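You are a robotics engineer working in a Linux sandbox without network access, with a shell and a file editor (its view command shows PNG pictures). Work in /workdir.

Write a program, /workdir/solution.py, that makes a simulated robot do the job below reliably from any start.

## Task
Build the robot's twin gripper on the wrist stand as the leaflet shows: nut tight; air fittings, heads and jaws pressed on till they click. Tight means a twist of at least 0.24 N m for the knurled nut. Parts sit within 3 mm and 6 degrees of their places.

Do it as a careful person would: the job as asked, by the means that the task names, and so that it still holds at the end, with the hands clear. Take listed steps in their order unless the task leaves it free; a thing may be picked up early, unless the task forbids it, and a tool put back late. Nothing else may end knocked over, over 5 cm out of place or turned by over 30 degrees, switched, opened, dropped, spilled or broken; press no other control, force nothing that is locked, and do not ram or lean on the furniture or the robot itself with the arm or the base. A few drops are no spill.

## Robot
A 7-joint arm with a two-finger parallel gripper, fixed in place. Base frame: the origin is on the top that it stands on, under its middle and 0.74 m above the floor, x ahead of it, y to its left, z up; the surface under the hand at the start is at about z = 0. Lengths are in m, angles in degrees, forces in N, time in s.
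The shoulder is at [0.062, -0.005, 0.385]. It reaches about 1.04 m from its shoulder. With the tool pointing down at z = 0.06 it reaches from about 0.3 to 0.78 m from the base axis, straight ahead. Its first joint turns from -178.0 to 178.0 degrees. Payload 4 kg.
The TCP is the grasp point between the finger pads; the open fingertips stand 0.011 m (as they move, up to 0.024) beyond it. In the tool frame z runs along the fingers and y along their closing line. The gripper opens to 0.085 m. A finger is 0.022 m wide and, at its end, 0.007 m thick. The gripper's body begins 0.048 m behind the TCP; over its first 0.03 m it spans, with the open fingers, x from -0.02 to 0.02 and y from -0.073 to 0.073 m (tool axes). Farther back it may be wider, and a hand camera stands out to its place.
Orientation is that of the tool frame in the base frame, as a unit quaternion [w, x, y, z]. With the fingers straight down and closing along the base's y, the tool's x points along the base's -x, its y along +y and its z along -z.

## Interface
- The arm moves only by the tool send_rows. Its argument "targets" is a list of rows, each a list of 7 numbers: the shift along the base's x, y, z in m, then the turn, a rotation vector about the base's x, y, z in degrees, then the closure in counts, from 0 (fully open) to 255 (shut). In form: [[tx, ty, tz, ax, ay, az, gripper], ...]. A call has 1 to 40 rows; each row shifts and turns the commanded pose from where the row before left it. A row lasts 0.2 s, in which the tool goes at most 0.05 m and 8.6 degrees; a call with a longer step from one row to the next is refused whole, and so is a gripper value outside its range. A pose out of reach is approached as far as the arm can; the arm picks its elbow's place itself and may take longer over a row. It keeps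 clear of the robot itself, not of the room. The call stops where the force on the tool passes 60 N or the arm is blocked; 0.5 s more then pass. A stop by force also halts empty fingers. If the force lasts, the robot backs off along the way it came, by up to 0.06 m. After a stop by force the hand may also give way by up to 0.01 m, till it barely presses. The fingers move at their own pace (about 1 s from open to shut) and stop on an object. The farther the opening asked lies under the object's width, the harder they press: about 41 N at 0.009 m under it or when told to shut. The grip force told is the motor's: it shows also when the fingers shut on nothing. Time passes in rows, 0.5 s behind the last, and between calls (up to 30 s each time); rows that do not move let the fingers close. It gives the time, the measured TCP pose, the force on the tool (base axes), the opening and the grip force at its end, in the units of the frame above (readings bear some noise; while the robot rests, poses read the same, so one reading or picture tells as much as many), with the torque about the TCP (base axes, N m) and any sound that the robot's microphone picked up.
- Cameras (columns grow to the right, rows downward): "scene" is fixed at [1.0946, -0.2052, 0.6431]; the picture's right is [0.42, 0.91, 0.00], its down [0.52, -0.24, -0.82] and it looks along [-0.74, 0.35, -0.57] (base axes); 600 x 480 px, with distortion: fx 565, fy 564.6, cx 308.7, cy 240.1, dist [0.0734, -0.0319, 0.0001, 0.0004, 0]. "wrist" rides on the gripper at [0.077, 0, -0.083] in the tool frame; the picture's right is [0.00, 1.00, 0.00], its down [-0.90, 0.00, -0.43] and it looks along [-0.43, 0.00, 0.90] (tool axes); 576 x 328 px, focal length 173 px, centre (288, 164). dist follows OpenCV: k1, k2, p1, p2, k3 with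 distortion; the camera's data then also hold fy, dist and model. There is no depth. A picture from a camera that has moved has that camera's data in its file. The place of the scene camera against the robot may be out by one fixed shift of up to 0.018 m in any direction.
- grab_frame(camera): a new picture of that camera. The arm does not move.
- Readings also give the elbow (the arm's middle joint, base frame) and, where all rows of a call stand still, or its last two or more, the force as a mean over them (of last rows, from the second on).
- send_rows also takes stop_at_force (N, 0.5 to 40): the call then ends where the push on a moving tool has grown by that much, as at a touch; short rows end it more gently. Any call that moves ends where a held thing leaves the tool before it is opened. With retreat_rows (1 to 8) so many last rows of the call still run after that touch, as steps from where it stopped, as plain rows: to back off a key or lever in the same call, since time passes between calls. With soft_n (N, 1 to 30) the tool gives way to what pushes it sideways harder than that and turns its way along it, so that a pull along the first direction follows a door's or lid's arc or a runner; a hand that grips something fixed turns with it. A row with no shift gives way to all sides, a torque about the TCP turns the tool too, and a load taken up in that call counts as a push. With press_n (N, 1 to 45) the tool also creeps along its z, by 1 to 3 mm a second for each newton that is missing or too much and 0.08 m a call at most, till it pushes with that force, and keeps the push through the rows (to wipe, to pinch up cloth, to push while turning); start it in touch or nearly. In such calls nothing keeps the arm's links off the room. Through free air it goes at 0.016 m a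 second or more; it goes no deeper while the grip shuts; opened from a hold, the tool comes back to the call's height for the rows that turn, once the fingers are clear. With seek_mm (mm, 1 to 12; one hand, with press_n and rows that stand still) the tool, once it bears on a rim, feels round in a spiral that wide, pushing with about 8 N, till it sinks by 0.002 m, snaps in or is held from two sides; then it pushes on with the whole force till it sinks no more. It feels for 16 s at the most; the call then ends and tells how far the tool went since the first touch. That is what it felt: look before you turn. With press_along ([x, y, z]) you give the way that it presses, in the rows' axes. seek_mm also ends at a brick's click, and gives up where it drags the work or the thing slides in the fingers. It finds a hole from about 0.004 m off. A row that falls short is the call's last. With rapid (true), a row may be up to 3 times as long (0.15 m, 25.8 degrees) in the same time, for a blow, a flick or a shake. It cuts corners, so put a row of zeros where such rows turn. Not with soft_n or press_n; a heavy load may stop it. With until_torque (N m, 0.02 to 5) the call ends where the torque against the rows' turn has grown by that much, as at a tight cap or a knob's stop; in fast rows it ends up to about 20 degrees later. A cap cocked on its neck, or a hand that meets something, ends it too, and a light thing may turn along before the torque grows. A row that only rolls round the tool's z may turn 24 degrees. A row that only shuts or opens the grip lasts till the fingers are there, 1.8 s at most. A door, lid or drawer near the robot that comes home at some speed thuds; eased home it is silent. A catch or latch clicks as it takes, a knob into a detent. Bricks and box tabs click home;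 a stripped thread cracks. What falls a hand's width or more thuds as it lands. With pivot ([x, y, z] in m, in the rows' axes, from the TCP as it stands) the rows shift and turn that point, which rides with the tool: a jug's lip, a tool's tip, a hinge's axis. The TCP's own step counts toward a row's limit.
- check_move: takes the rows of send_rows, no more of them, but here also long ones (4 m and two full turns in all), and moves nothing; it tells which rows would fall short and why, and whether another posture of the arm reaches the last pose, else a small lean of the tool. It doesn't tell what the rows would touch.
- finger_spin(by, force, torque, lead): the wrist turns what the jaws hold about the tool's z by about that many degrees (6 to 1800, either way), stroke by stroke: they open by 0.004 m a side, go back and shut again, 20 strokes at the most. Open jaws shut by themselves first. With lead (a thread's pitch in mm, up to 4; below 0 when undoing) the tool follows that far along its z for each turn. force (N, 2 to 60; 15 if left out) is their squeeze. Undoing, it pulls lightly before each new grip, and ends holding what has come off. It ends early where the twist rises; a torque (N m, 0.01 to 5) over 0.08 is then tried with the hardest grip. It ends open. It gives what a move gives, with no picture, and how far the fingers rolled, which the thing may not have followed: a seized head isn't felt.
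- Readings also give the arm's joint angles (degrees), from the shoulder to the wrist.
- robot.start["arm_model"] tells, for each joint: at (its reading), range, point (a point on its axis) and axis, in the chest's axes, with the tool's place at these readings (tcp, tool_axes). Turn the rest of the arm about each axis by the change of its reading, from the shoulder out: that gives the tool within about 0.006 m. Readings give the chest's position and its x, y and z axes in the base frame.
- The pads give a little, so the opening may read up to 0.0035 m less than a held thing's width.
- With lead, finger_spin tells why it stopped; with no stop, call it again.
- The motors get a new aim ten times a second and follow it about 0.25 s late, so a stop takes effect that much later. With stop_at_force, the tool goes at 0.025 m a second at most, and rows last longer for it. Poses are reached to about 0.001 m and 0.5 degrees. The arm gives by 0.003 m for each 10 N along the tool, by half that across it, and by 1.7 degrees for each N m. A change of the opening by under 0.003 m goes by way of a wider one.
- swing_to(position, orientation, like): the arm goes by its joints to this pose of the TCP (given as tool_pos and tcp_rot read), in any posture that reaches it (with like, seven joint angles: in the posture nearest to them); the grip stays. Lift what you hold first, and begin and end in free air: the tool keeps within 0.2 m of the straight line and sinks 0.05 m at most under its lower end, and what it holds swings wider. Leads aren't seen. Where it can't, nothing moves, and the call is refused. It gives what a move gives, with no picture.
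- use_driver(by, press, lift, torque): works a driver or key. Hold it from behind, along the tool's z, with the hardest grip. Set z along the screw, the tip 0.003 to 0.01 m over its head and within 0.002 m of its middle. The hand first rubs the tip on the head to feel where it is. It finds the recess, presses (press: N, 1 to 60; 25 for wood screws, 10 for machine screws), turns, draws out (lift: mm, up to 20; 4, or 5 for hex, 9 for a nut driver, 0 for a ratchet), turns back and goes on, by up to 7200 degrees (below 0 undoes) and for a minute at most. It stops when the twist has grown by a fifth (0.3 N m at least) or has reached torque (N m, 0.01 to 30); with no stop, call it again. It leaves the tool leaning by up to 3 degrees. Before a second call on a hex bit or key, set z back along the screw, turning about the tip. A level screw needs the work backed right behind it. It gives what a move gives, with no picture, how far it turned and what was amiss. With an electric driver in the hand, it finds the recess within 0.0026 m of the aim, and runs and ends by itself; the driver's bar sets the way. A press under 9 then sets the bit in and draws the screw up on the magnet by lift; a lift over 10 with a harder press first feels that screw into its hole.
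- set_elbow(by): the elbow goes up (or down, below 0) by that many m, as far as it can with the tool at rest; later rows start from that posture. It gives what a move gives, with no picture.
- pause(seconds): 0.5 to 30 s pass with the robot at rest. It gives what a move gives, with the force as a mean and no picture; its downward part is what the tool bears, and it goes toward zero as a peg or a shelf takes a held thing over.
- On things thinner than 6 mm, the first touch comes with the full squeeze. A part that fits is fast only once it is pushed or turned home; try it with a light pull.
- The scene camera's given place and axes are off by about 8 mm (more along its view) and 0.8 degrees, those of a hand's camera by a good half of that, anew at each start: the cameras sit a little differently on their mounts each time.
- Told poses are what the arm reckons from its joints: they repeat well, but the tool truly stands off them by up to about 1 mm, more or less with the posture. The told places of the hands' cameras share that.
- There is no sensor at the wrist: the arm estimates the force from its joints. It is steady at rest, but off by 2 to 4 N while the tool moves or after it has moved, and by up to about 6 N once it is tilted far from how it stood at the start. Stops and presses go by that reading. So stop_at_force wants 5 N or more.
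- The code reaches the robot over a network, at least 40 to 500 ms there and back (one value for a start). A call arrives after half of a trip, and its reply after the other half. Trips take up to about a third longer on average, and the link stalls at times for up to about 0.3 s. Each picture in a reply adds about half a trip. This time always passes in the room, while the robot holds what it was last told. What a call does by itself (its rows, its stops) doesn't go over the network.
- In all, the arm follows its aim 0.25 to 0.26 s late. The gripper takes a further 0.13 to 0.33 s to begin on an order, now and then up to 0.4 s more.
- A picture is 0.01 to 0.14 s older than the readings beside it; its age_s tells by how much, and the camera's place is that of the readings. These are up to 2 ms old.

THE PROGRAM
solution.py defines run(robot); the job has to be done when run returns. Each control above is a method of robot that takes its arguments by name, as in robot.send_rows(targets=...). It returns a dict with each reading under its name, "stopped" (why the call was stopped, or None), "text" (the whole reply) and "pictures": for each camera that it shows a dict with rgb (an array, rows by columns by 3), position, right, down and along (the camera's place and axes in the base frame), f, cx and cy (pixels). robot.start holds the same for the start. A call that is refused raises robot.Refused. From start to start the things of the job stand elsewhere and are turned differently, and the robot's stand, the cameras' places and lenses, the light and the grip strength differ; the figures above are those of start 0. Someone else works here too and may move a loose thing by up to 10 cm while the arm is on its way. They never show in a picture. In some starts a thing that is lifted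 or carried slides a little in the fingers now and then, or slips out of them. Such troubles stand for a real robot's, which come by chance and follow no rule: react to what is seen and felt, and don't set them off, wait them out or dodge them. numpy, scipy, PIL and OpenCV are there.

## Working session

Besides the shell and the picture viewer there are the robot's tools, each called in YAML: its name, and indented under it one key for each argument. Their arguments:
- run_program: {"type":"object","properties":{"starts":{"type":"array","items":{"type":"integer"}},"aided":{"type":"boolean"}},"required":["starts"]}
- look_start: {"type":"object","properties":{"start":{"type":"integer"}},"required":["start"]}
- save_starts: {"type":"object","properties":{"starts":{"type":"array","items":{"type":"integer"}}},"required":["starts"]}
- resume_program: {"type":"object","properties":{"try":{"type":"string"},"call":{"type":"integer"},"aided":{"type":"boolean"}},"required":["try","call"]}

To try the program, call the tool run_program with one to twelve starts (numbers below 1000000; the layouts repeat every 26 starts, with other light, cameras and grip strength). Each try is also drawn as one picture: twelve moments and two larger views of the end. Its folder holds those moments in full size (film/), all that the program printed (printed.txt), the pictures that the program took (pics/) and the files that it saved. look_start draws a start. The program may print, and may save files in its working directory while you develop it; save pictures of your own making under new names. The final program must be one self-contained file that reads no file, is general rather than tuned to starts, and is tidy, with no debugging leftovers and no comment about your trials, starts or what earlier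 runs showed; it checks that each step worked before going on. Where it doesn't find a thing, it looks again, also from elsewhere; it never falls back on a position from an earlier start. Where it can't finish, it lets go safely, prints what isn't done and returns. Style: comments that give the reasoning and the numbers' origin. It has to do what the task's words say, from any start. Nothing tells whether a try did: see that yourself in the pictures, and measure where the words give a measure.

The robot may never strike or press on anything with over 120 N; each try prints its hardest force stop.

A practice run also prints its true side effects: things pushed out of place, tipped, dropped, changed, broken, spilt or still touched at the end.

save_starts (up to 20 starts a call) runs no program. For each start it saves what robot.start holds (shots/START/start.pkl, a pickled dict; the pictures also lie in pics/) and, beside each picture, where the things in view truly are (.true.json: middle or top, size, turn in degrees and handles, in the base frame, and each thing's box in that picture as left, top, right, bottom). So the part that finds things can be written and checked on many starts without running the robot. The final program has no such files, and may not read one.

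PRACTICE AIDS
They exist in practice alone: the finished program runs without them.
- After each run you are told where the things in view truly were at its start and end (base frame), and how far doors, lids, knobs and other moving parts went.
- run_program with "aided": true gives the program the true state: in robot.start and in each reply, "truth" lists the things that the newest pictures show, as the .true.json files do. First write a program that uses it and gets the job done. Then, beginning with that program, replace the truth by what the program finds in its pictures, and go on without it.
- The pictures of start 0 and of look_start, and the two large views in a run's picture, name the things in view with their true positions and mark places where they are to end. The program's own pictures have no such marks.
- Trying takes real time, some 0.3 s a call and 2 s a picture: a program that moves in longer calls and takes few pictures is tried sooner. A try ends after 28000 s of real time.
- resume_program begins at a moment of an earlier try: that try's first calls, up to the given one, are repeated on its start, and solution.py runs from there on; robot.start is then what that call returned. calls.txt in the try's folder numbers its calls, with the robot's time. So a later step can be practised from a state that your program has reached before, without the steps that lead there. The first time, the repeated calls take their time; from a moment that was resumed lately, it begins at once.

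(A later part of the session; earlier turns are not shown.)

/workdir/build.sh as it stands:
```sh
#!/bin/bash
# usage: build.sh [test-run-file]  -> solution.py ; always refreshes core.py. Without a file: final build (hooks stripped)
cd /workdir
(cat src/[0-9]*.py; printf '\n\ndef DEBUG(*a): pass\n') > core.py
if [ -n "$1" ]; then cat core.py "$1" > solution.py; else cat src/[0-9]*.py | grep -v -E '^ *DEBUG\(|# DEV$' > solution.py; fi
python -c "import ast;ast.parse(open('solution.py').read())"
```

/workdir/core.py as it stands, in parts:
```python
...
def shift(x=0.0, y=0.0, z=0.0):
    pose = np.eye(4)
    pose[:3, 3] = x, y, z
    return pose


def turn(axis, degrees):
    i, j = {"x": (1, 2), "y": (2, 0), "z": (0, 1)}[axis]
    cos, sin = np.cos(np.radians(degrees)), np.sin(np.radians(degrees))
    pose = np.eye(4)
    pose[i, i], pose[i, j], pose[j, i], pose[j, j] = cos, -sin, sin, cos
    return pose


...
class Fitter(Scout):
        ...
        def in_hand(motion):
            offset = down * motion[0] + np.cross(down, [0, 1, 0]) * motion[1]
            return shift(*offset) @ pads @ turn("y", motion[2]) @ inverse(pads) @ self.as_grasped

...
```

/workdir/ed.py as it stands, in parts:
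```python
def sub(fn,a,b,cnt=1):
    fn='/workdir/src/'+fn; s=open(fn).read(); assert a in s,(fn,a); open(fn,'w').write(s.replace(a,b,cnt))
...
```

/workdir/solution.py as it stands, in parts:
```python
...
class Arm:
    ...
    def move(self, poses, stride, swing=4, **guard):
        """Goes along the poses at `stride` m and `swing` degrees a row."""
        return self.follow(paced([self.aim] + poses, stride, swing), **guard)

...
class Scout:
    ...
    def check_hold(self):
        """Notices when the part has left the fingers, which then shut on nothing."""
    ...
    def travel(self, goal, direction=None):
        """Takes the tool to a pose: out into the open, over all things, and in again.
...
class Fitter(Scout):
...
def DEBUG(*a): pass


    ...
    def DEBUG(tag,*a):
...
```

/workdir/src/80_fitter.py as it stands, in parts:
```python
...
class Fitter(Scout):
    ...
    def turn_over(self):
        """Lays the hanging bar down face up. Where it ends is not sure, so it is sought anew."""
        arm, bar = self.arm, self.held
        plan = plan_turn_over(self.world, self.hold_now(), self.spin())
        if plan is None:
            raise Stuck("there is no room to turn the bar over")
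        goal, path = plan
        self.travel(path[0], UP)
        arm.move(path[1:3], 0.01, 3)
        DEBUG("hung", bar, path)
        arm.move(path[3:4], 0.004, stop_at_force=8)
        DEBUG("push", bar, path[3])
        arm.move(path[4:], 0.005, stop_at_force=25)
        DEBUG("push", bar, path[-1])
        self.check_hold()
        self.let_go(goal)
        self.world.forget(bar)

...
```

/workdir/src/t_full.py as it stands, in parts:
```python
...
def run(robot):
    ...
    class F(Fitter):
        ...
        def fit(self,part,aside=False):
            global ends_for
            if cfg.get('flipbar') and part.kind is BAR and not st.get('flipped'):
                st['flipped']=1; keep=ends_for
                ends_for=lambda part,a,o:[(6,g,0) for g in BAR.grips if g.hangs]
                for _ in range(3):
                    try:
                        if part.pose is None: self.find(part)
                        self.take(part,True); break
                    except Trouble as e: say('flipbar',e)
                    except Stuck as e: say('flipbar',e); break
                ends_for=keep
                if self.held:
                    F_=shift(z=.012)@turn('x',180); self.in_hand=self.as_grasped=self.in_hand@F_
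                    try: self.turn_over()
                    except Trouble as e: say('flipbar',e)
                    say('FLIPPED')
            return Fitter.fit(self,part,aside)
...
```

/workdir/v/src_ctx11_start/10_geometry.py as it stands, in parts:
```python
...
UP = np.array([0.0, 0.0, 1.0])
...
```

run_program:
  starts: [209,210,211,213,214,215]
  aided: true

```text
start 209: the program ran to its end; ended at 396 s after 163 calls; force stops 0; side effects: none; picture: runs/038_start209/film.png
truly, at the start (base frame, m): thick dowel middle [0.617, 0.356, 0.016], turned -133.0 degrees; thin dowel middle [0.891, 0.239, 0.016], turned 101.0 degrees; carrier bar middle [0.273, 0.363, 0.011], turned -10.0 degrees; thick washer middle [0.673, 0.072, 0.005], turned -19.0 degrees; knurled nut middle [0.449, 0.132, 0.011], turned 137.0 degrees; air fitting middle [0.889, 0.428, 0.019], turned 38.0 degrees; air fitting middle [0.601, 0.253, 0.019], turned -167.0 degrees; blue gripper head middle [0.162, 0.219, 0.028], turned -4.0 degrees; black vee jaw middle [0.263, 0.213, 0.022], turned -88.0 degrees; black vee jaw middle [0.345, 0.211, 0.022], turned 62.0 degrees; orange gripper head middle [0.594, 0.164, 0.028], turned -5.0 degrees; white vee jaw middle [0.557, 0.327, 0.022], turned -168.0 degrees; white vee jaw middle [0.684, 0.26, 0.022], turned 93.0 degrees; leaflet middle [0.543, 0.539, 0.133], turned 4.0 degrees
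truly, at the end (base frame, m): thick dowel middle [0.469, 0.245, 0.063], turned -152.0 degrees; thin dowel middle [0.531, 0.245, 0.063], turned 141.0 degrees; carrier bar middle [0.501, 0.245, 0.071], turned -1.0 degrees; thick washer middle [0.673, 0.072, 0.005], turned -19.0 degrees; knurled nut middle [0.449, 0.132, 0.011], turned 137.0 degrees; air fitting middle [0.889, 0.428, 0.019], turned 38.0 degrees; air fitting middle [0.521, 0.019, 0.019], turned -180.0 degrees; blue gripper head middle [0.162, 0.219, 0.028], turned -4.0 degrees; black vee jaw middle [0.263, 0.213, 0.022], turned -88.0 degrees; black vee jaw middle [0.345, 0.211, 0.022], turned 62.0 degrees; orange gripper head middle [0.594, 0.164, 0.028], turned -5.0 degrees; white vee jaw middle [0.557, 0.327, 0.022], turned -168.0 degrees; white vee jaw middle [0.684, 0.26, 0.022], turned 93.0 degrees; leaflet middle [0.543, 0.539, 0.133], turned 4.0 degrees; dowel holder middle [0.77, 0.35, 0.008], turned 0.0 degrees
Trying again: the carrier bar isn't where it was seen.
calls 145 t 395 cpu 82 seated 3 catches 0 unheard 0

start 210: the program ran to its end; ended at 404 s after 225 calls; force stops 0; side effects: none; picture: runs/038_start210/film.png
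truly, at the start (base frame, m): thick dowel middle [0.72, 0.272, 0.016], turned -117.0 degrees; thin dowel middle [0.586, 0.487, 0.016], turned 24.0 degrees; carrier bar middle [-0.04, 0.402, 0.011], turned 142.0 degrees; thick washer middle [0.531, 0.123, 0.005], turned 126.0 degrees; knurled nut middle [0.204, 0.382, 0.011], turned -45.0 degrees; air fitting middle [0.498, 0.189, 0.019], turned 176.0 degrees; air fitting middle [0.435, 0.198, 0.019], turned -63.0 degrees; blue gripper head middle [0.155, 0.13, 0.028], turned 39.0 degrees; black vee jaw middle [0.202, 0.294, 0.022], turned -64.0 degrees; black vee jaw middle [0.134, 0.311, 0.022], turned -18.0 degrees; orange gripper head middle [0.326, 0.078, 0.028], turned 19.0 degrees; white vee jaw middle [0.394, 0.329, 0.022], turned 129.0 degrees; white vee jaw middle [0.738, 0.207, 0.022], turned -108.0 degrees
truly, at the end (base frame, m): thick dowel middle [0.269, 0.245, 0.063], turned -87.0 degrees; thin dowel middle [0.331, 0.245, 0.063], turned 21.0 degrees; carrier bar middle [0.3, 0.246, 0.071], turned 0.0 degrees; thick washer middle [0.531, 0.123, 0.005], turned 126.0 degrees; knurled nut middle [0.204, 0.382, 0.011], turned -45.0 degrees; air fitting middle [0.498, 0.189, 0.019], turned 176.0 degrees; air fitting middle [0.435, 0.198, 0.019], turned -63.0 degrees; blue gripper head middle [0.461, 0.0, 0.028], turned -50.0 degrees; black vee jaw middle [0.621, 0.019, 0.022], turned -130.0 degrees; black vee jaw middle [0.134, 0.311, 0.022], turned -18.0 degrees; orange gripper head middle [0.326, 0.078, 0.028], turned 19.0 degrees; white vee jaw middle [0.394, 0.329, 0.022], turned 129.0 degrees; white vee jaw middle [0.738, 0.207, 0.022], turned -108.0 degrees; leaflet middle [0.32, 0.53, 0.133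], turned -1.0 degrees; dowel holder middle [0.57, 0.35, 0.008], turned 0.0 degrees
calls 203 t 404 cpu 77 seated 3 catches 0 unheard 0

start 211: the program ran to its end; ended at 382 s after 186 calls; force stops 0; side effects: none; picture: runs/038_start211/film.png
truly, at the start (base frame, m): thick dowel middle [0.565, -0.211, 0.016], turned 135.0 degrees; thin dowel middle [0.746, 0.037, 0.016], turned 121.0 degrees; carrier bar middle [0.015, -0.165, 0.011], turned -11.0 degrees; thick washer middle [0.271, -0.295, 0.005], turned -34.0 degrees; knurled nut middle [0.526, -0.097, 0.011], turned -82.0 degrees; air fitting middle [0.762, -0.113, 0.019], turned -131.0 degrees; air fitting middle [0.611, -0.27, 0.019], turned 175.0 degrees; blue gripper head middle [0.479, -0.022, 0.028], turned -102.0 degrees; black vee jaw middle [0.29, -0.043, 0.022], turned 112.0 degrees; black vee jaw middle [0.205, -0.231, 0.022], turned 131.0 degrees; orange gripper head middle [0.399, -0.299, 0.028], turned -174.0 degrees; white vee jaw middle [0.6, -0.166, 0.022], turned -75.0 degrees; white vee jaw middle [0.813, -0.152, 0.022], turned 8.0 degrees
truly, at the end (base frame, m): thick dowel middle [0.369, -0.155, 0.063], turned 134.0 degrees; thin dowel middle [0.431, -0.155, 0.063], turned 88.0 degrees; carrier bar middle [0.401, -0.155, 0.071], turned 0.0 degrees; thick washer middle [0.271, -0.295, 0.005], turned -34.0 degrees; knurled nut middle [0.526, -0.097, 0.011], turned -82.0 degrees; air fitting middle [0.762, -0.113, 0.019], turned -131.0 degrees; air fitting middle [0.611, -0.27, 0.019], turned 175.0 degrees; blue gripper head middle [0.479, -0.022, 0.028], turned -102.0 degrees; black vee jaw middle [0.29, -0.043, 0.022], turned 112.0 degrees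; black vee jaw middle [0.205, -0.231, 0.022], turned 131.0 degrees; orange gripper head middle [0.399, -0.299, 0.028], turned -174.0 degrees; white vee jaw middle [0.6, -0.166, 0.022], turned -75.0 degrees; white vee jaw middle [0.813, -0.152, 0.022], turned 8.0 degrees; leaflet middle [0.35, 0.152, 0.133], turned 3.0 degrees; dowel holder middle [0.67, -0.05, 0.008], turned 0.0 degrees
calls 166 t 381 cpu 67 seated 3 catches 0 unheard 0

start 213: the program ran to its end; ended at 260 s after 141 calls; force stops 0; side effects: none; picture: runs/038_start213/film.png
truly, at the start (base frame, m): thick dowel middle [0.236, 0.177, 0.016], turned -80.0 degrees; thin dowel middle [0.658, 0.207, 0.016], turned -85.0 degrees; carrier bar middle [0.102, 0.264, 0.011], turned -19.0 degrees; thick washer middle [0.764, 0.171, 0.005], turned -72.0 degrees; knurled nut middle [0.506, 0.327, 0.011], turned -71.0 degrees; air fitting middle [0.603, 0.222, 0.019], turned 138.0 degrees; air fitting middle [0.538, 0.266, 0.019], turned 91.0 degrees; blue gripper head middle [0.359, 0.365, 0.028], turned -115.0 degrees; black vee jaw middle [0.419, 0.115, 0.022], turned 140.0 degrees; black vee jaw middle [0.332, 0.126, 0.022], turned 114.0 degrees; orange gripper head middle [0.916, 0.158, 0.028], turned -132.0 degrees; white vee jaw middle [0.496, 0.193, 0.022], turned -97.0 degrees; white vee jaw middle [0.879, 0.253, 0.022], turned -15.0 degrees; leaflet middle [0.374, 0.557, 0.133], turned 2.0 degrees
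truly, at the end (base frame, m): thick dowel middle [0.369, 0.245, 0.063], turned -84.0 degrees; thin dowel middle [0.431, 0.245, 0.063], turned -68.0 degrees; carrier bar middle [0.401, 0.245, 0.071], turned 0.0 degrees; thick washer middle [0.764, 0.171, 0.005], turned -72.0 degrees; knurled nut middle [0.506, 0.327, 0.011], turned -71.0 degrees; air fitting middle [0.603, 0.222, 0.019], turned 138.0 degrees; air fitting middle [0.538, 0.266, 0.019], turned 91.0 degrees; blue gripper head middle [0.359, 0.365, 0.028], turned -115.0 degrees; black vee jaw middle [0.419, 0.115, 0.022], turned 140.0 degrees; black vee jaw middle [0.332, 0.126, 0.022], turned 114.0 degrees; orange gripper head middle [0.916, 0.158, 0.028], turned -132.0 degrees; white vee jaw middle [0.496, 0.193, 0.022], turned -97.0 degrees; white vee jaw middle [0.879, 0.253, 0.022], turned -15.0 degrees; leaflet middle [0.374, 0.557, 0.133], turned 2.0 degrees; dowel holder middle [0.67, 0.35, 0.008], turned 0.0 degrees
calls 121 t 260 cpu 63 seated 3 catches 0 unheard 0

start 214: the program ran to its end; ended at 253 s after 139 calls; force stops 0; side effects: none; picture: runs/038_start214/film.png
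truly, at the start (base frame, m): thick dowel middle [0.759, -0.167, 0.016], turned -172.0 degrees; thin dowel middle [0.683, -0.323, 0.016], turned -46.0 degrees; carrier bar middle [0.403, 0.056, 0.011], turned -23.0 degrees; thick washer middle [0.292, -0.153, 0.005], turned -63.0 degrees; knurled nut middle [0.285, -0.009, 0.011], turned 41.0 degrees; air fitting middle [0.718, -0.342, 0.019], turned 33.0 degrees; air fitting middle [0.618, -0.214, 0.019], turned 173.0 degrees; blue gripper head middle [0.592, -0.062, 0.028], turned -42.0 degrees; black vee jaw middle [0.372, 0.269, 0.022], turned -152.0 degrees; black vee jaw middle [0.288, 0.175, 0.022], turned -122.0 degrees; orange gripper head middle [0.651, -0.397, 0.028], turned 102.0 degrees; white vee jaw middle [0.879, -0.239, 0.022], turned -11.0 degrees; white vee jaw middle [0.772, -0.38, 0.022], turned 53.0 degrees
truly, at the end (base frame, m): thick dowel middle [0.435, -0.088, 0.063], turned -169.0 degrees; thin dowel middle [0.478, -0.132, 0.063], turned -42.0 degrees; carrier bar middle [0.457, -0.11, 0.071], turned -45.0 degrees; thick washer middle [0.292, -0.153, 0.005], turned -63.0 degrees; knurled nut middle [0.285, -0.009, 0.011], turned 41.0 degrees; air fitting middle [0.718, -0.342, 0.019], turned 33.0 degrees; air fitting middle [0.618, -0.214, 0.019], turned 173.0 degrees; blue gripper head middle [0.592, -0.062, 0.028], turned -42.0 degrees; black vee jaw middle [0.372, 0.269, 0.022], turned -152.0 degrees; black vee jaw middle [0.288, 0.175, 0.022], turned -122.0 degrees; orange gripper head middle [0.651, -0.397, 0.028], turned 102.0 degrees; white vee jaw middle [0.879, -0.239, 0.022], turned -11.0 degrees; white vee jaw middle [0.772, -0.38, 0.022], turned 53.0 degrees; leaflet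 middle [0.613, 0.154, 0.133], turned -47.0 degrees; dowel holder middle [0.721, -0.226, 0.008], turned -45.0 degrees
calls 121 t 253 cpu 65 seated 3 catches 0 unheard 0

start 215: the program ran to its end; ended at 340 s after 182 calls; force stops 0; side effects: none; picture: runs/038_start215/film.png
truly, at the start (base frame, m): thick dowel middle [0.438, 0.315, 0.016], turned -134.0 degrees; thin dowel middle [0.445, 0.12, 0.016], turned 103.0 degrees; carrier bar middle [-0.091, 0.318, 0.011], turned -74.0 degrees; thick washer middle [0.391, 0.097, 0.005], turned -72.0 degrees; knurled nut middle [0.379, 0.407, 0.011], turned -120.0 degrees; air fitting middle [0.712, 0.135, 0.019], turned 30.0 degrees; air fitting middle [0.533, 0.418, 0.019], turned 157.0 degrees; blue gripper head middle [0.159, 0.359, 0.028], turned 172.0 degrees; black vee jaw middle [0.103, 0.478, 0.022], turned -135.0 degrees; black vee jaw middle [0.054, 0.294, 0.022], turned 8.0 degrees; orange gripper head middle [0.488, 0.241, 0.028], turned 62.0 degrees; white vee jaw middle [0.634, 0.212, 0.022], turned 144.0 degrees; white vee jaw middle [0.488, 0.145, 0.022], turned -120.0 degrees; dowel holder middle [0.62, 0.35, 0.008], turned 0.0 degrees
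truly, at the end (base frame, m): thick dowel middle [0.319, 0.245, 0.063], turned -162.0 degrees; thin dowel middle [0.381, 0.245, 0.063], turned 116.0 degrees; carrier bar middle [0.35, 0.245, 0.071], turned -1.0 degrees; thick washer middle [0.391, 0.097, 0.005], turned -72.0 degrees; knurled nut middle [0.379, 0.407, 0.011], turned -120.0 degrees; air fitting middle [0.712, 0.135, 0.019], turned 30.0 degrees; air fitting middle [0.533, 0.418, 0.019], turned 157.0 degrees; blue gripper head middle [0.159, 0.359, 0.028], turned 172.0 degrees; black vee jaw middle [0.103, 0.478, 0.022], turned -135.0 degrees; black vee jaw middle [0.054, 0.294, 0.022], turned 8.0 degrees; orange gripper head middle [0.501, 0.02, 0.028], turned 30.0 degrees; white vee jaw middle [0.634, 0.212, 0.022], turned 144.0 degrees; white vee jaw middle [0.488, 0.145, 0.022], turned -120.0 degrees; leaflet middle [0.354, 0.552, 0.133], turned 1.0 degrees; dowel holder middle [0.62, 0.35, 0.008], turned 0.0 degrees
calls 160 t 339 cpu 60 seated 3 catches 0 unheard 0
```

```bash
cd /workdir; for s in 209 210 211 213 214 215; do echo == $s; sed -n '/STEP carrier/,$p' runs/038_start$s/log.txt | grep -E "hung|FLIP|flipbar|recovered|confirm.*bar|slid|PRINT|  \* " | sed 's/the force on the tool changed.*//; s/err.*) cost/cost/; s/, .flat.*//' | cut -c1-150; done
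```

```text
== 209
[84 222s]   * send_rows {'stop_at_force': 8} stopped in row 11: 
[90 234s] confirm v20 carrier bar [272.4 362.7   0. ] moved [ 0.4 -0.4  0. ] cost 8.7 lean 0 spin 96 seat False w44 off-105 pitch 0
[98 262s] hung v22 lean 29.63749360917779 [(59, [0.074, 0.303])]
[103 290s] FLIPPED
[123 329s] recovered v26 carrier bar 0 (array([401.4,  -1.3,   0. ]), 'up', [0.0, 0.0, 1.0]
[129 356s] confirm v27 carrier bar [401.4  -1.3   0. ] moved [ 68.1 -10.6   0. ] cost 1.4 lean 0 spin -60 seat True w44 off0 pitch 0
[129 356s] PRINT Trying again: the carrier bar isn't where it was seen.
[133 361s] confirm v28 carrier bar [469.4 -11.9   0. ] moved [-0.1 -0.1  0. ] cost 1.1 lean 0 spin -62 seat True w44 off0 pitch 0
[142 390s]   * send_rows {'stop_at_force': 10} stopped in row 25: 
== 210
[125 237s]   * send_rows {'stop_at_force': 8} stopped in row 12: 
[150 284s]   * send_rows {'stop_at_force': 8} stopped in row 12: 
[158 298s] confirm v28 carrier bar [-40.4 401.6   0. ] moved [0.7 0.4 0. ] cost 8.6 lean 0 spin 31 seat False w44 off105 pitch 0
[167 319s] hung v30 lean 29.833996395547647 [(74, [0.05, 0.3])]
[173 342s] FLIPPED
[184 355s] recovered v34 carrier bar 0 (array([-37.2, 339.2,   0. ]), 'up', [0.0, 0.0, 1.0]
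[190 377s] confirm v35 carrier bar [-37.2 339.2   0. ] moved [ 0.2 -0.3  0. ] cost 1.4 lean 0 spin 34 seat True w44 off0 pitch 0
[200 401s]   * send_rows {'stop_at_force': 10} stopped in row 25: 
== 211
[82 181s] slid carrier bar 0.055999999999999994 [0. 0. 0.]
[83 183s] flipbar the carrier bar was hemmed in
[109 226s] recovered v19 carrier bar 0 (array([  -2.7, -259. ,    0. ]), 'up', [0.0, 0.0, 1.0]
[114 241s] confirm v20 carrier bar [  -2.7 -259.     0. ] moved [0.5 0.2 0. ] cost 8.7 lean 0 spin -67 seat False w44 off-105 pitch 0
[123 269s] hung v22 lean 30.058660867943154 [(82, [0.042, 0.297])]
[129 296s] FLIPPED
[150 331s] recovered v26 carrier bar 0 (array([ 302.3, -420.1,    0. ]), 'up', [0.0, 0.0, 1.0]
[154 352s] confirm v27 carrier bar [ 302.3 -420.1    0. ] moved [0.1 0.3 0. ] cost 1.2 lean 0 spin 80 seat True w44 off0 pitch 0
[163 377s]   * send_rows {'stop_at_force': 10} stopped in row 25: 
== 213
[67 137s] confirm v17 carrier bar [102.7 264.6   0. ] moved [-0.4 -0.1  0. ] cost 8.5 lean 0 spin 60 seat False w44 off-105 pitch 0
[75 160s] hung v19 lean 29.876843860664504 [(78, [0.045, 0.298])]
[80 181s] FLIPPED
[101 210s] recovered v23 carrier bar 0 (array([558.9,  75.9,   0. ]), 'up', [0.0, 0.0, 1.0]
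[107 235s] confirm v24 carrier bar [558.9  75.9   0. ] moved [0.2 0.3 0. ] cost 1.6 lean 0 spin -109 seat True w44 off0 pitch 0
== 214
[79 152s] confirm v17 carrier bar [403.1  55.5   0. ] moved [ 0.  -0.1  0. ] cost 8.5 lean 0 spin -25 seat False w44 off105 pitch 0
[87 171s] hung v19 lean 29.769282395607515 [(59, [0.078, 0.305])]
[92 192s] FLIPPED
[103 205s] recovered v23 carrier bar 0 (array([ 358.2, -255.7,    0. ]), 'up', [0.0, 0.0, 1.0]
[109 232s] confirm v24 carrier bar [ 358.2 -255.7    0. ] moved [ 0.  -0.2  0. ] cost 1.3 lean 0 spin -40 seat True w44 off0 pitch 0
[118 250s]   * send_rows {'stop_at_force': 10} stopped in row 25: 
== 215
[84 169s]   * send_rows {'stop_at_force': 8} stopped in row 11: 
[92 184s] confirm v19 carrier bar [-90.5 318.1   0. ] moved [-1.   0.3  0. ] cost 8.7 lean 10 spin -6 seat False w44 off-105 pitch 0
[110 217s] hung v21 lean 30.017811995057166 [(70, [0.062, 0.309])]
[117 245s] FLIPPED
[139 279s] recovered v25 carrier bar 0 (array([-19.5, 399.7,   0. ]), 'up', [0.0, 0.0, 1.0]
[145 304s] confirm v26 carrier bar [-19.5 399.7   0. ] moved [ 0.5 -0.   0. ] cost 1.5 lean 0 spin 79 seat True w44 off0 pitch 0
```

```bash
cd /workdir && python - <<'E'
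s=open('src/t_full.py').read()
s=s.replace("F_=shift(z=.012)@turn('x',180); self.in_hand=self.as_grasped=self.in_hand@F_","self.plan.hold.frame=self.plan.hold.frame@turn('z',180)")
open('src/t_full.py','w').write(s)
E
./build.sh src/t_full.py; echo '{"cap":2000,"drop":0,"notight":1,"flipbar":1,"until":"thick washer"}' > cfg.json
```

```text
(no output)
```

run_program:
  starts: [208,209,210,211,213]
  aided: true

```text
start 208: the program ran to its end; ended at 519 s after 210 calls; force stops 0; side effects: none; picture: runs/039_start208/film.png
truly, at the start (base frame, m): thick dowel middle [0.715, 0.086, 0.016], turned 179.0 degrees; thin dowel middle [0.703, 0.368, 0.016], turned -118.0 degrees; carrier bar middle [0.133, 0.252, 0.011], turned 1.0 degrees; thick washer middle [0.4, 0.022, 0.005], turned -21.0 degrees; knurled nut middle [0.169, 0.317, 0.011], turned -33.0 degrees; air fitting middle [0.586, 0.322, 0.019], turned 140.0 degrees; air fitting middle [0.747, 0.151, 0.019], turned -22.0 degrees; blue gripper head middle [0.306, 0.139, 0.028], turned -101.0 degrees; black vee jaw middle [0.511, 0.328, 0.022], turned -102.0 degrees; black vee jaw middle [0.052, 0.323, 0.022], turned -125.0 degrees; orange gripper head middle [0.413, 0.09, 0.028], turned 74.0 degrees; white vee jaw middle [0.578, 0.059, 0.022], turned 15.0 degrees; white vee jaw middle [0.603, 0.189, 0.022], turned 89.0 degrees; dowel holder middle [0.72, 0.3, 0.008], turned 0.0 degrees; leaflet middle [0.44, 0.485, 0.133], turned 2.0 degrees
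truly, at the end (base frame, m): thick dowel middle [0.419, 0.195, 0.063], turned -177.0 degrees; thin dowel middle [0.481, 0.195, 0.063], turned -139.0 degrees; carrier bar middle [0.451, 0.195, 0.071], turned 0.0 degrees; thick washer middle [0.4, 0.022, 0.005], turned -21.0 degrees; knurled nut middle [0.169, 0.317, 0.011], turned -33.0 degrees; air fitting middle [0.586, 0.322, 0.019], turned 140.0 degrees; air fitting middle [0.747, 0.151, 0.019], turned -22.0 degrees; blue gripper head middle [0.5, -0.06, 0.028], turned -130.0 degrees; black vee jaw middle [0.511, 0.328, 0.022], turned -102.0 degrees; black vee jaw middle [0.052, 0.323, 0.022], turned -125.0 degrees; orange gripper head middle [0.413, 0.09, 0.028], turned 74.0 degrees; white vee jaw middle [0.578, 0.059, 0.022], turned 15.0 degrees; white vee jaw middle [0.603, 0.189, 0.022], turned 89.0 degrees; leaflet middle [0.44, 0.485, 0.133], turned 2.0 degrees; dowel holder middle [0.72, 0.3, 0.008], turned 0.0 degrees
Trying again: the carrier bar slipped out of the fingers.
calls 210 t 518 cpu 113 seated 3 catches 0 unheard 0

start 209: the program ran to its end; ended at 551 s after 220 calls; force stops 0; side effects: none; picture: runs/039_start209/film.png
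truly, at the start (base frame, m): thick dowel middle [0.617, 0.356, 0.016], turned -133.0 degrees; thin dowel middle [0.891, 0.239, 0.016], turned 101.0 degrees; carrier bar middle [0.273, 0.363, 0.011], turned -10.0 degrees; thick washer middle [0.673, 0.072, 0.005], turned -19.0 degrees; knurled nut middle [0.449, 0.132, 0.011], turned 137.0 degrees; air fitting middle [0.889, 0.428, 0.019], turned 38.0 degrees; air fitting middle [0.601, 0.253, 0.019], turned -167.0 degrees; blue gripper head middle [0.162, 0.219, 0.028], turned -4.0 degrees; black vee jaw middle [0.263, 0.213, 0.022], turned -88.0 degrees; black vee jaw middle [0.345, 0.211, 0.022], turned 62.0 degrees; orange gripper head middle [0.594, 0.164, 0.028], turned -5.0 degrees; white vee jaw middle [0.557, 0.327, 0.022], turned -168.0 degrees; white vee jaw middle [0.684, 0.26, 0.022], turned 93.0 degrees; leaflet middle [0.543, 0.539, 0.133], turned 4.0 degrees
truly, at the end (base frame, m): thick dowel middle [0.469, 0.245, 0.063], turned -143.0 degrees; thin dowel middle [0.531, 0.245, 0.063], turned 147.0 degrees; carrier bar middle [0.5, 0.245, 0.071], turned -1.0 degrees; thick washer middle [0.673, 0.072, 0.005], turned -19.0 degrees; knurled nut middle [0.449, 0.132, 0.011], turned 137.0 degrees; air fitting middle [0.889, 0.428, 0.019], turned 38.0 degrees; air fitting middle [0.52, 0.02, 0.019], turned 162.0 degrees; blue gripper head middle [0.162, 0.219, 0.028], turned -4.0 degrees; black vee jaw middle [0.263, 0.213, 0.022], turned -88.0 degrees; black vee jaw middle [0.345, 0.211, 0.022], turned 62.0 degrees; orange gripper head middle [0.594, 0.164, 0.028], turned -5.0 degrees; white vee jaw middle [0.557, 0.327, 0.022], turned -168.0 degrees; white vee jaw middle [0.684, 0.26, 0.022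], turned 93.0 degrees; leaflet middle [0.543, 0.539, 0.133], turned 4.0 degrees; dowel holder middle [0.77, 0.35, 0.008], turned 0.0 degrees
Trying again: the carrier bar isn't where it was seen.
Trying again: the carrier bar slipped out of the fingers.
calls 220 t 550 cpu 110 seated 3 catches 0 unheard 0

start 210: the program ran to its end; ended at 453 s after 225 calls; force stops 0; side effects: none; picture: runs/039_start210/film.png
truly, at the start (base frame, m): thick dowel middle [0.72, 0.272, 0.016], turned -117.0 degrees; thin dowel middle [0.586, 0.487, 0.016], turned 24.0 degrees; carrier bar middle [-0.04, 0.402, 0.011], turned 142.0 degrees; thick washer middle [0.531, 0.123, 0.005], turned 126.0 degrees; knurled nut middle [0.204, 0.382, 0.011], turned -45.0 degrees; air fitting middle [0.498, 0.189, 0.019], turned 176.0 degrees; air fitting middle [0.435, 0.198, 0.019], turned -63.0 degrees; blue gripper head middle [0.155, 0.13, 0.028], turned 39.0 degrees; black vee jaw middle [0.202, 0.294, 0.022], turned -64.0 degrees; black vee jaw middle [0.134, 0.311, 0.022], turned -18.0 degrees; orange gripper head middle [0.326, 0.078, 0.028], turned 19.0 degrees; white vee jaw middle [0.394, 0.329, 0.022], turned 129.0 degrees; white vee jaw middle [0.738, 0.207, 0.022], turned -108.0 degrees
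truly, at the end (base frame, m): thick dowel middle [0.269, 0.245, 0.063], turned -95.0 degrees; thin dowel middle [0.331, 0.245, 0.063], turned 20.0 degrees; carrier bar middle [0.3, 0.245, 0.071], turned 0.0 degrees; thick washer middle [0.531, 0.123, 0.005], turned 126.0 degrees; knurled nut middle [0.204, 0.382, 0.011], turned -45.0 degrees; air fitting middle [0.498, 0.189, 0.019], turned 176.0 degrees; air fitting middle [0.435, 0.198, 0.019], turned -63.0 degrees; blue gripper head middle [0.461, 0.0, 0.028], turned 30.0 degrees; black vee jaw middle [0.621, 0.019, 0.022], turned -130.0 degrees; black vee jaw middle [0.134, 0.311, 0.022], turned -18.0 degrees; orange gripper head middle [0.307, -0.007, 0.028], turned 19.0 degrees; white vee jaw middle [0.394, 0.329, 0.022], turned 129.0 degrees; white vee jaw middle [0.738, 0.207, 0.022], turned -108.0 degrees; leaflet middle [0.32, 0.53, 0.133], turned -1.0 degrees; dowel holder middle [0.57, 0.35, 0.008], turned 0.0 degrees
calls 225 t 453 cpu 84 seated 3 catches 0 unheard 0

start 211: the program ran to its end; ended at 488 s after 217 calls; force stops 0; side effects: none; picture: runs/039_start211/film.png
truly, at the start (base frame, m): thick dowel middle [0.565, -0.211, 0.016], turned 135.0 degrees; thin dowel middle [0.746, 0.037, 0.016], turned 121.0 degrees; carrier bar middle [0.015, -0.165, 0.011], turned -11.0 degrees; thick washer middle [0.271, -0.295, 0.005], turned -34.0 degrees; knurled nut middle [0.526, -0.097, 0.011], turned -82.0 degrees; air fitting middle [0.762, -0.113, 0.019], turned -131.0 degrees; air fitting middle [0.611, -0.27, 0.019], turned 175.0 degrees; blue gripper head middle [0.479, -0.022, 0.028], turned -102.0 degrees; black vee jaw middle [0.29, -0.043, 0.022],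 turned 112.0 degrees; black vee jaw middle [0.205, -0.231, 0.022], turned 131.0 degrees; orange gripper head middle [0.399, -0.299, 0.028], turned -174.0 degrees; white vee jaw middle [0.6, -0.166, 0.022], turned -75.0 degrees; white vee jaw middle [0.813, -0.152, 0.022], turned 8.0 degrees
truly, at the end (base frame, m): thick dowel middle [0.369, -0.155, 0.063], turned 132.0 degrees; thin dowel middle [0.431, -0.155, 0.063], turned 105.0 degrees; carrier bar middle [0.401, -0.155, 0.071], turned 0.0 degrees; thick washer middle [0.271, -0.295, 0.005], turned -34.0 degrees; knurled nut middle [0.526, -0.097, 0.011], turned -82.0 degrees; air fitting middle [0.762, -0.113, 0.019], turned -131.0 degrees; air fitting middle [0.611, -0.27, 0.019], turned 175.0 degrees; blue gripper head middle [0.479, -0.022, 0.028], turned -102.0 degrees; black vee jaw middle [0.29, -0.043, 0.022], turned 112.0 degrees; black vee jaw middle [0.205, -0.231, 0.022], turned 131.0 degrees; orange gripper head middle [0.399, -0.299, 0.028], turned -174.0 degrees; white vee jaw middle [0.6, -0.166, 0.022], turned -75.0 degrees; white vee jaw middle [0.813, -0.152, 0.022], turned 8.0 degrees; leaflet middle [0.35, 0.152, 0.133], turned 3.0 degrees; dowel holder middle [0.67, -0.05, 0.008], turned 0.0 degrees
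calls 217 t 488 cpu 79 seated 3 catches 0 unheard 0

start 213: the program ran to its end; ended at 362 s after 171 calls; force stops 0; side effects: none; picture: runs/039_start213/film.png
truly, at the start (base frame, m): thick dowel middle [0.236, 0.177, 0.016], turned -80.0 degrees; thin dowel middle [0.658, 0.207, 0.016], turned -85.0 degrees; carrier bar middle [0.102, 0.264, 0.011], turned -19.0 degrees; thick washer middle [0.764, 0.171, 0.005], turned -72.0 degrees; knurled nut middle [0.506, 0.327, 0.011], turned -71.0 degrees; air fitting middle [0.603, 0.222, 0.019], turned 138.0 degrees; air fitting middle [0.538, 0.266, 0.019], turned 91.0 degrees; blue gripper head middle [0.359, 0.365, 0.028], turned -115.0 degrees; black vee jaw middle [0.419, 0.115, 0.022], turned 140.0 degrees; black vee jaw middle [0.332, 0.126, 0.022], turned 114.0 degrees; orange gripper head middle [0.916, 0.158, 0.028], turned -132.0 degrees; white vee jaw middle [0.496, 0.193, 0.022], turned -97.0 degrees; white vee jaw middle [0.879, 0.253, 0.022], turned -15.0 degrees; leaflet middle [0.374, 0.557, 0.133], turned 2.0 degrees
truly, at the end (base frame, m): thick dowel middle [0.369, 0.245, 0.063], turned -81.0 degrees; thin dowel middle [0.431, 0.245, 0.063], turned -67.0 degrees; carrier bar middle [0.401, 0.245, 0.071], turned 0.0 degrees; thick washer middle [0.764, 0.171, 0.005], turned -72.0 degrees; knurled nut middle [0.506, 0.327, 0.011], turned -71.0 degrees; air fitting middle [0.603, 0.222, 0.019], turned 138.0 degrees; air fitting middle [0.538, 0.266, 0.019], turned 91.0 degrees; blue gripper head middle [0.359, 0.365, 0.028], turned -115.0 degrees; black vee jaw middle [0.419, 0.115, 0.022], turned 140.0 degrees; black vee jaw middle [0.332, 0.126, 0.022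], turned 114.0 degrees; orange gripper head middle [0.916, 0.158, 0.028], turned -132.0 degrees; white vee jaw middle [0.496, 0.193, 0.022], turned -97.0 degrees; white vee jaw middle [0.879, 0.253, 0.022], turned -15.0 degrees; leaflet middle [0.374, 0.557, 0.133], turned 2.0 degrees; dowel holder middle [0.67, 0.35, 0.008], turned 0.0 degrees
calls 171 t 362 cpu 66 seated 3 catches 0 unheard 0
```

```bash
cd /workdir; for s in 208 209 210 211 213; do echo == $s; sed -n '/STEP carrier/,$p' runs/039_start$s/log.txt | grep -E "hung|FLIP|flipbar|recovered|slid|PRINT|25\}|60 N|FAIL" | sed 's/the force on the tool changed.*//; s/err.*) cost/cost/; s/, .flat.*//' | cut -c1-150; done
```

```text
== 208
[96 216s] hung v22 lean 29.671514744938996 [(100, [0.043, 0.297])]
[101 239s] FLIPPED
[115 263s] recovered v26 carrier bar 0 (array([660. , -39.4,  21. ]), 'up', [0.0, 0.0, -1.0]
[129 318s] hung v29 lean 29.671514744938996 [(76, [0.047, 0.298])]
[149 366s] recovered v33 carrier bar 0 (array([658.9, -28.4,   0. ]), 'up', [0.0, 0.0, 1.0]
[164 409s] PRINT Trying again: the carrier bar slipped out of the fingers.
[181 441s] recovered v39 carrier bar 0 (array([656.1, -19.8,   0. ]), 'up', [0.0, 0.0, 1.0]
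== 209
[107 257s] hung v24 lean 29.661570401568298 [(99, [0.044, 0.299])]
[112 280s] FLIPPED
[128 309s] recovered v28 carrier bar 0 (array([246.7, 353. ,  21. ]), 'up', [0.0, 0.0, -1.0]
[136 339s] PRINT Trying again: the carrier bar isn't where it was seen.
[146 359s] PRINT Trying again: the carrier bar slipped out of the fingers.
[164 391s] recovered v35 carrier bar 0 (array([219.1, 377.9,  21. ]), 'up', [0.0, 0.0, -1.0]
[177 439s] hung v38 lean 29.961422779479005 [(74, [0.047, 0.297])]
[202 496s] recovered v42 carrier bar 0 (array([396.2,   7.2,   0. ]), 'up', [0.0, 0.0, 1.0]
== 210
[150 271s] hung v29 lean 29.573910978924427 [(110, [0.053, 0.299])]
[157 296s] FLIPPED
[174 321s] recovered v33 carrier bar 0 (array([ -1.2, 399.8,  21. ]), 'up', [0.0, 0.0, -1.0]
[185 357s] hung v36 lean 29.676857933005184 [(75, [0.048, 0.298])]
[205 405s] recovered v40 carrier bar 0 (array([  8.6, 392.6,   0. ]), 'up', [0.0, 0.0, 1.0]
== 211
[84 182s] slid carrier bar 0.055999999999999994 [0. 0. 0.]
[85 184s] flipbar the carrier bar was hemmed in
[109 224s] recovered v19 carrier bar 0 (array([  -2.9, -258.2,    0. ]), 'up', [0.0, 0.0, 1.0]
[121 258s] hung v22 lean 29.783070817580118 [(99, [0.04, 0.294])]
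[127 282s] FLIPPED
[144 310s] recovered v26 carrier bar 0 (array([ 234.3, -423. ,   21. ]), 'up', [0.0, 0.0, -1.0]
[159 359s] hung v29 lean 29.656418179147263 [(82, [0.041, 0.296])]
[182 413s] recovered v33 carrier bar 0 (array([ 288.6, -419.1,    0. ]), 'up', [0.0, 0.0, 1.0]
== 213
[83 168s] hung v19 lean 30.067245293895393 [(107, [0.046, 0.295])]
[91 194s] FLIPPED
[114 232s] recovered v23 carrier bar 0 (array([523.3,  21.8,  21. ]), 'up', [0.0, 0.0, -1.0]
[126 264s] hung v26 lean 29.734820296435267 [(82, [0.041, 0.296])]
[147 312s] recovered v30 carrier bar 0 (array([513.1,  13.4,   0. ]), 'up', [0.0, 0.0, 1.0]
```

```bash
cd /workdir && python - <<'E'
from ed import *
sub('80_fitter.py','''        self.travel(path[0], UP)
        arm.move(path[1:3], 0.01, 3)
        DEBUG("hung", bar, path)
        arm.move(path[3:4], 0.004, stop_at_force=8)
        DEBUG("push", bar, path[3])
        arm.move(path[4:], 0.005, stop_at_force=25)
        DEBUG("push", bar, path[-1])
        self.check_hold()
''','''        self.travel(path[0], UP)
        for poses, force in ((path[1:3], 25), (path[3:4], 8), (path[4:], 25)):
            arm.move(poses, 0.005, 3, stop_at_force=force)
            self.check_hold()
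''')
E
./build.sh; wc -l solution.py; awk 'length>100' solution.py; grep -n -E "DEBUG|DEV" solution.py; cat src/10_geometry.py src/15_colours.py
```

```text
2701 solution.py
"""Builds the twin gripper on the wrist stand, in the order of the leaflet.

Everything on the table is known by its shape alone. The hand camera finds each
thing by its colours, then fits its edges. The same shapes serve to plan grasps
and paths that touch nothing else. Every step is checked by what the robot
feels, hears and sees; a part that has been moved or has slipped out is looked
for again, stood up if need be, and fitted anew.

Lengths are in m and angles in degrees, except that shapes are written in mm.
Poses are 4 x 4 matrices.
"""
import contextlib
import copy
import itertools
import operator
from dataclasses import dataclass, field
from functools import cached_property, lru_cache, partial

import cv2
import numpy as np
from scipy.spatial import ConvexHull
from scipy.spatial.distance import cdist
from scipy.spatial.transform import Rotation

MM = 0.001
UP = np.array([0.0, 0.0, 1.0])
norm = np.linalg.norm
first_item = operator.itemgetter(0)     # options are tuples that begin with their merit or cost


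class Trouble(Exception):
    """Something went wrong that another try may mend; the message says what."""


class Stuck(Exception):
    """There is no way to go on; the message says why."""


# ---------------------------------------------------------------- geometry

def shift(x=0.0, y=0.0, z=0.0):
    pose = np.eye(4)
    pose[:3, 3] = x, y, z
    return pose


def turn(axis, degrees):
    i, j = {"x": (1, 2), "y": (2, 0), "z": (0, 1)}[axis]
    cos, sin = np.cos(np.radians(degrees)), np.sin(np.radians(degrees))
    pose = np.eye(4)
    pose[i, i], pose[i, j], pose[j, i], pose[j, j] = cos, -sin, sin, cos
    return pose


def twist(offset, rotation_vector):
    pose = shift(*offset)
    pose[:3, :3] = cv2.Rodrigues(np.radians(np.array(rotation_vector, float)))[0]
    return pose


def inverse(pose):
    back = np.eye(4)
    back[:3, :3] = pose[:3, :3].T
    back[:3, 3] = -pose[:3, 3] @ pose[:3, :3]
    return back


def moved(pose, points):
    return points @ pose[:3, :3].T + pose[:3, 3]


def step_between(a, b):
    """The shift and the rotation vector, both in base axes, from pose a to pose b."""
    rotation = Rotation.from_matrix(b[:3, :3] @ a[:3, :3].T)
    return b[:3, 3] - a[:3, 3], rotation.as_rotvec(degrees=True)


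def nudged(pose, offset, rotation_vector=(0, 0, 0)):
    """The pose shifted, and turned about its own origin, in base axes."""
    result = twist(pose[:3, 3] + offset, rotation_vector)
    result[:3, :3] = result[:3, :3] @ pose[:3, :3]
    return result


def alike(a, b, distance, degrees):
    """Whether two poses are within this distance and this angle of each other."""
    offset, rotation = step_between(a, b)
    return norm(offset) < distance and norm(rotation) < degrees


def bearing(vector):
    return np.degrees(np.arctan2(vector[1], vector[0]))


def wrapped(degrees):
    return (degrees + 180) % 360 - 180


def angle_of(cosine):
    return np.degrees(np.arccos(np.clip(cosine, -1, 1)))


# ----------------------------------------------------------------- colours

# A colour is log(red/green), log(blue/green) and log(brightness), each less the table's,
# which cancels the light and the camera's cast. Each entry is (mean, spread), measured on
# pictures of the things: first for faces that look up, then for those that look sideways
# and pick up the table's green. The dowels' sides mirror it outright.
STEEL_TOP = (0.2, 0.17, 0.25), (0.035, 0.03, 0.4)
MATERIALS = {
    "steel": (STEEL_TOP, ((0.1, 0.1, -0.35), (0.09, 0.08, 0.35))),
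    "mirror": (STEEL_TOP, ((0.0, 0.03, -0.38), (0.05, 0.035, 0.2))),
    "black": (((0.19, 0.2, -0.7), (0.05, 0.05, 0.35)), ((-0.01, 0.06, -1.4), (0.09, 0.08, 0.42))),
    "white": (((0.22, 0.11, 0.6), (0.03, 0.025, 0.25)), ((0.19, 0.07, 0.05), (0.04, 0.03, 0.35))),
    "paper": (((0.25, 0.08, 0.45), (0.03, 0.025, 0.3)), ((0.23, 0.07, 0.1), (0.05, 0.04, 0.45))),
    "brass": (((0.42, -0.72, -0.1), (0.08, 0.28, 0.45)), ((0.22, -0.7, -0.7), (0.11, 0.32, 0.3))),
    "teal": (((-0.36, 0.02, -0.05), (0.2, 0.05, 0.2)), ((-0.15, -0.12, -0.4), (0.2, 0.2, 0.28))),
    "blue": (((-0.1, 0.62, -0.3), (0.17, 0.2, 0.35)), ((-0.29, 0.65, -0.8), (0.15, 0.2, 0.32))),
    "orange": (((0.75, -0.35, -0.2), (0.18, 0.3, 0.35)), ((0.75, -0.55, -0.7), (0.2, 0.3, 0.35))),
    "hole": (((0.15, 0.05, -1.0), (0.2, 0.4, 0.7)),) * 2,
}
BRASS_GLINT = (0.26, -0.1, 0.75), (0.06, 0.15, 0.15)        # where it mirrors a lamp
# The table itself, by share of its area: lit, in shadow, and under a lamp's glare.
TABLE_COLOURS = ((0.72, (0, 0, 0), (0.022, 0.018, 0.12)),
                 (0.22, (-0.01, 0, -0.45), (0.03, 0.025, 0.33)),
                 (0.06, (0.04, 0.03, 0.15), (0.03, 0.025, 0.15)))
ODD_COLOUR = 0.02       # the density of anything else: a share of 0.3 over the whole range
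# Colours are looked up in bins, which are finest near the table's own tint.
TINTS = 0.1 * np.sinh(np.linspace(-3.3, 3.3, 49))
SHADES = np.linspace(-2.4, 1.2, 25)


def colour_densities():
    """How likely each bin (columns) is for each surface (rows), on a part and behind one.

    The rows go by material, sideways and then upward; the last one is the table's.
    """
    bins = np.stack(np.meshgrid(TINTS, TINTS, SHADES, indexing="ij"), -1).reshape(-1, 3)

    def density(mean, spread, shadow=0):
        return (np.exp(-(((bins - mean + (0, 0, shadow)) / spread) ** 2).sum(1) / 2)
                / np.prod(spread) / (2 * np.pi) ** 1.5)

    def rows(shadow):
        return np.array([upward * density(*top, shadow) + (1 - upward) * density(*side, shadow)
                         + 0.05 * (name == "brass" and upward > 0.5) * density(*BRASS_GLINT)
                         for name, (top, side) in MATERIALS.items() for upward in (0.25, 0.85)])

    table = sum(share * density(*colour) for share, *colour in TABLE_COLOURS)
    lit = rows(0)
    return np.float32(lit), np.float32(np.vstack([0.7 * lit + 0.3 * rows(0.9), table]))


ON_PART, BEHIND_PART = colour_densities()
TABLE_ROW = len(ON_PART)


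def colour_bins(image):
    """Each pixel's colour bin (0: unknown), the table's brightness, and a mask of bare table."""
    logs = np.log(image + 6)        # the 6 calms the grain of dark pixels
    red, blue, shade = logs[..., 0] - logs[..., 1], logs[..., 2] - logs[..., 1], logs.mean(2)
    # Under every cast the table is greener than this, and nothing else of any size is.
    green = (red < -0.1) & (blue < 0.03) & (red + blue < -0.25) & (image[..., 1] > 20)
    if green.mean() < 0.005:
        return np.zeros(green.shape, np.uint16), float(image.mean()), green
    red, blue = red - np.median(red[green]), blue - np.median(blue[green])
    bare = green & (np.hypot(red, blue) < 0.06)
    # The arm casts wide soft shadows, so brightness is judged against the table nearby.
    sums = np.dstack([bare * shade, bare]).astype(np.float32)[::4, ::4]
    sums = cv2.GaussianBlur(sums, (0, 0), 8) + np.float32([np.median(shade[green]), 1]) / 50
    shade = shade - cv2.resize(sums[..., 0] / sums[..., 1], shade.shape[::-1])
    index = [np.searchsorted((marks[1:] + marks[:-1]) / 2, values)
             for marks, values in ((TINTS, red), (TINTS, blue), (SHADES, shade))]
    bins = np.ravel_multi_index(index, (len(TINTS), len(TINTS), len(SHADES)))
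    return bins.astype(np.uint16), float(np.median(image[..., 1][green])), bare
```

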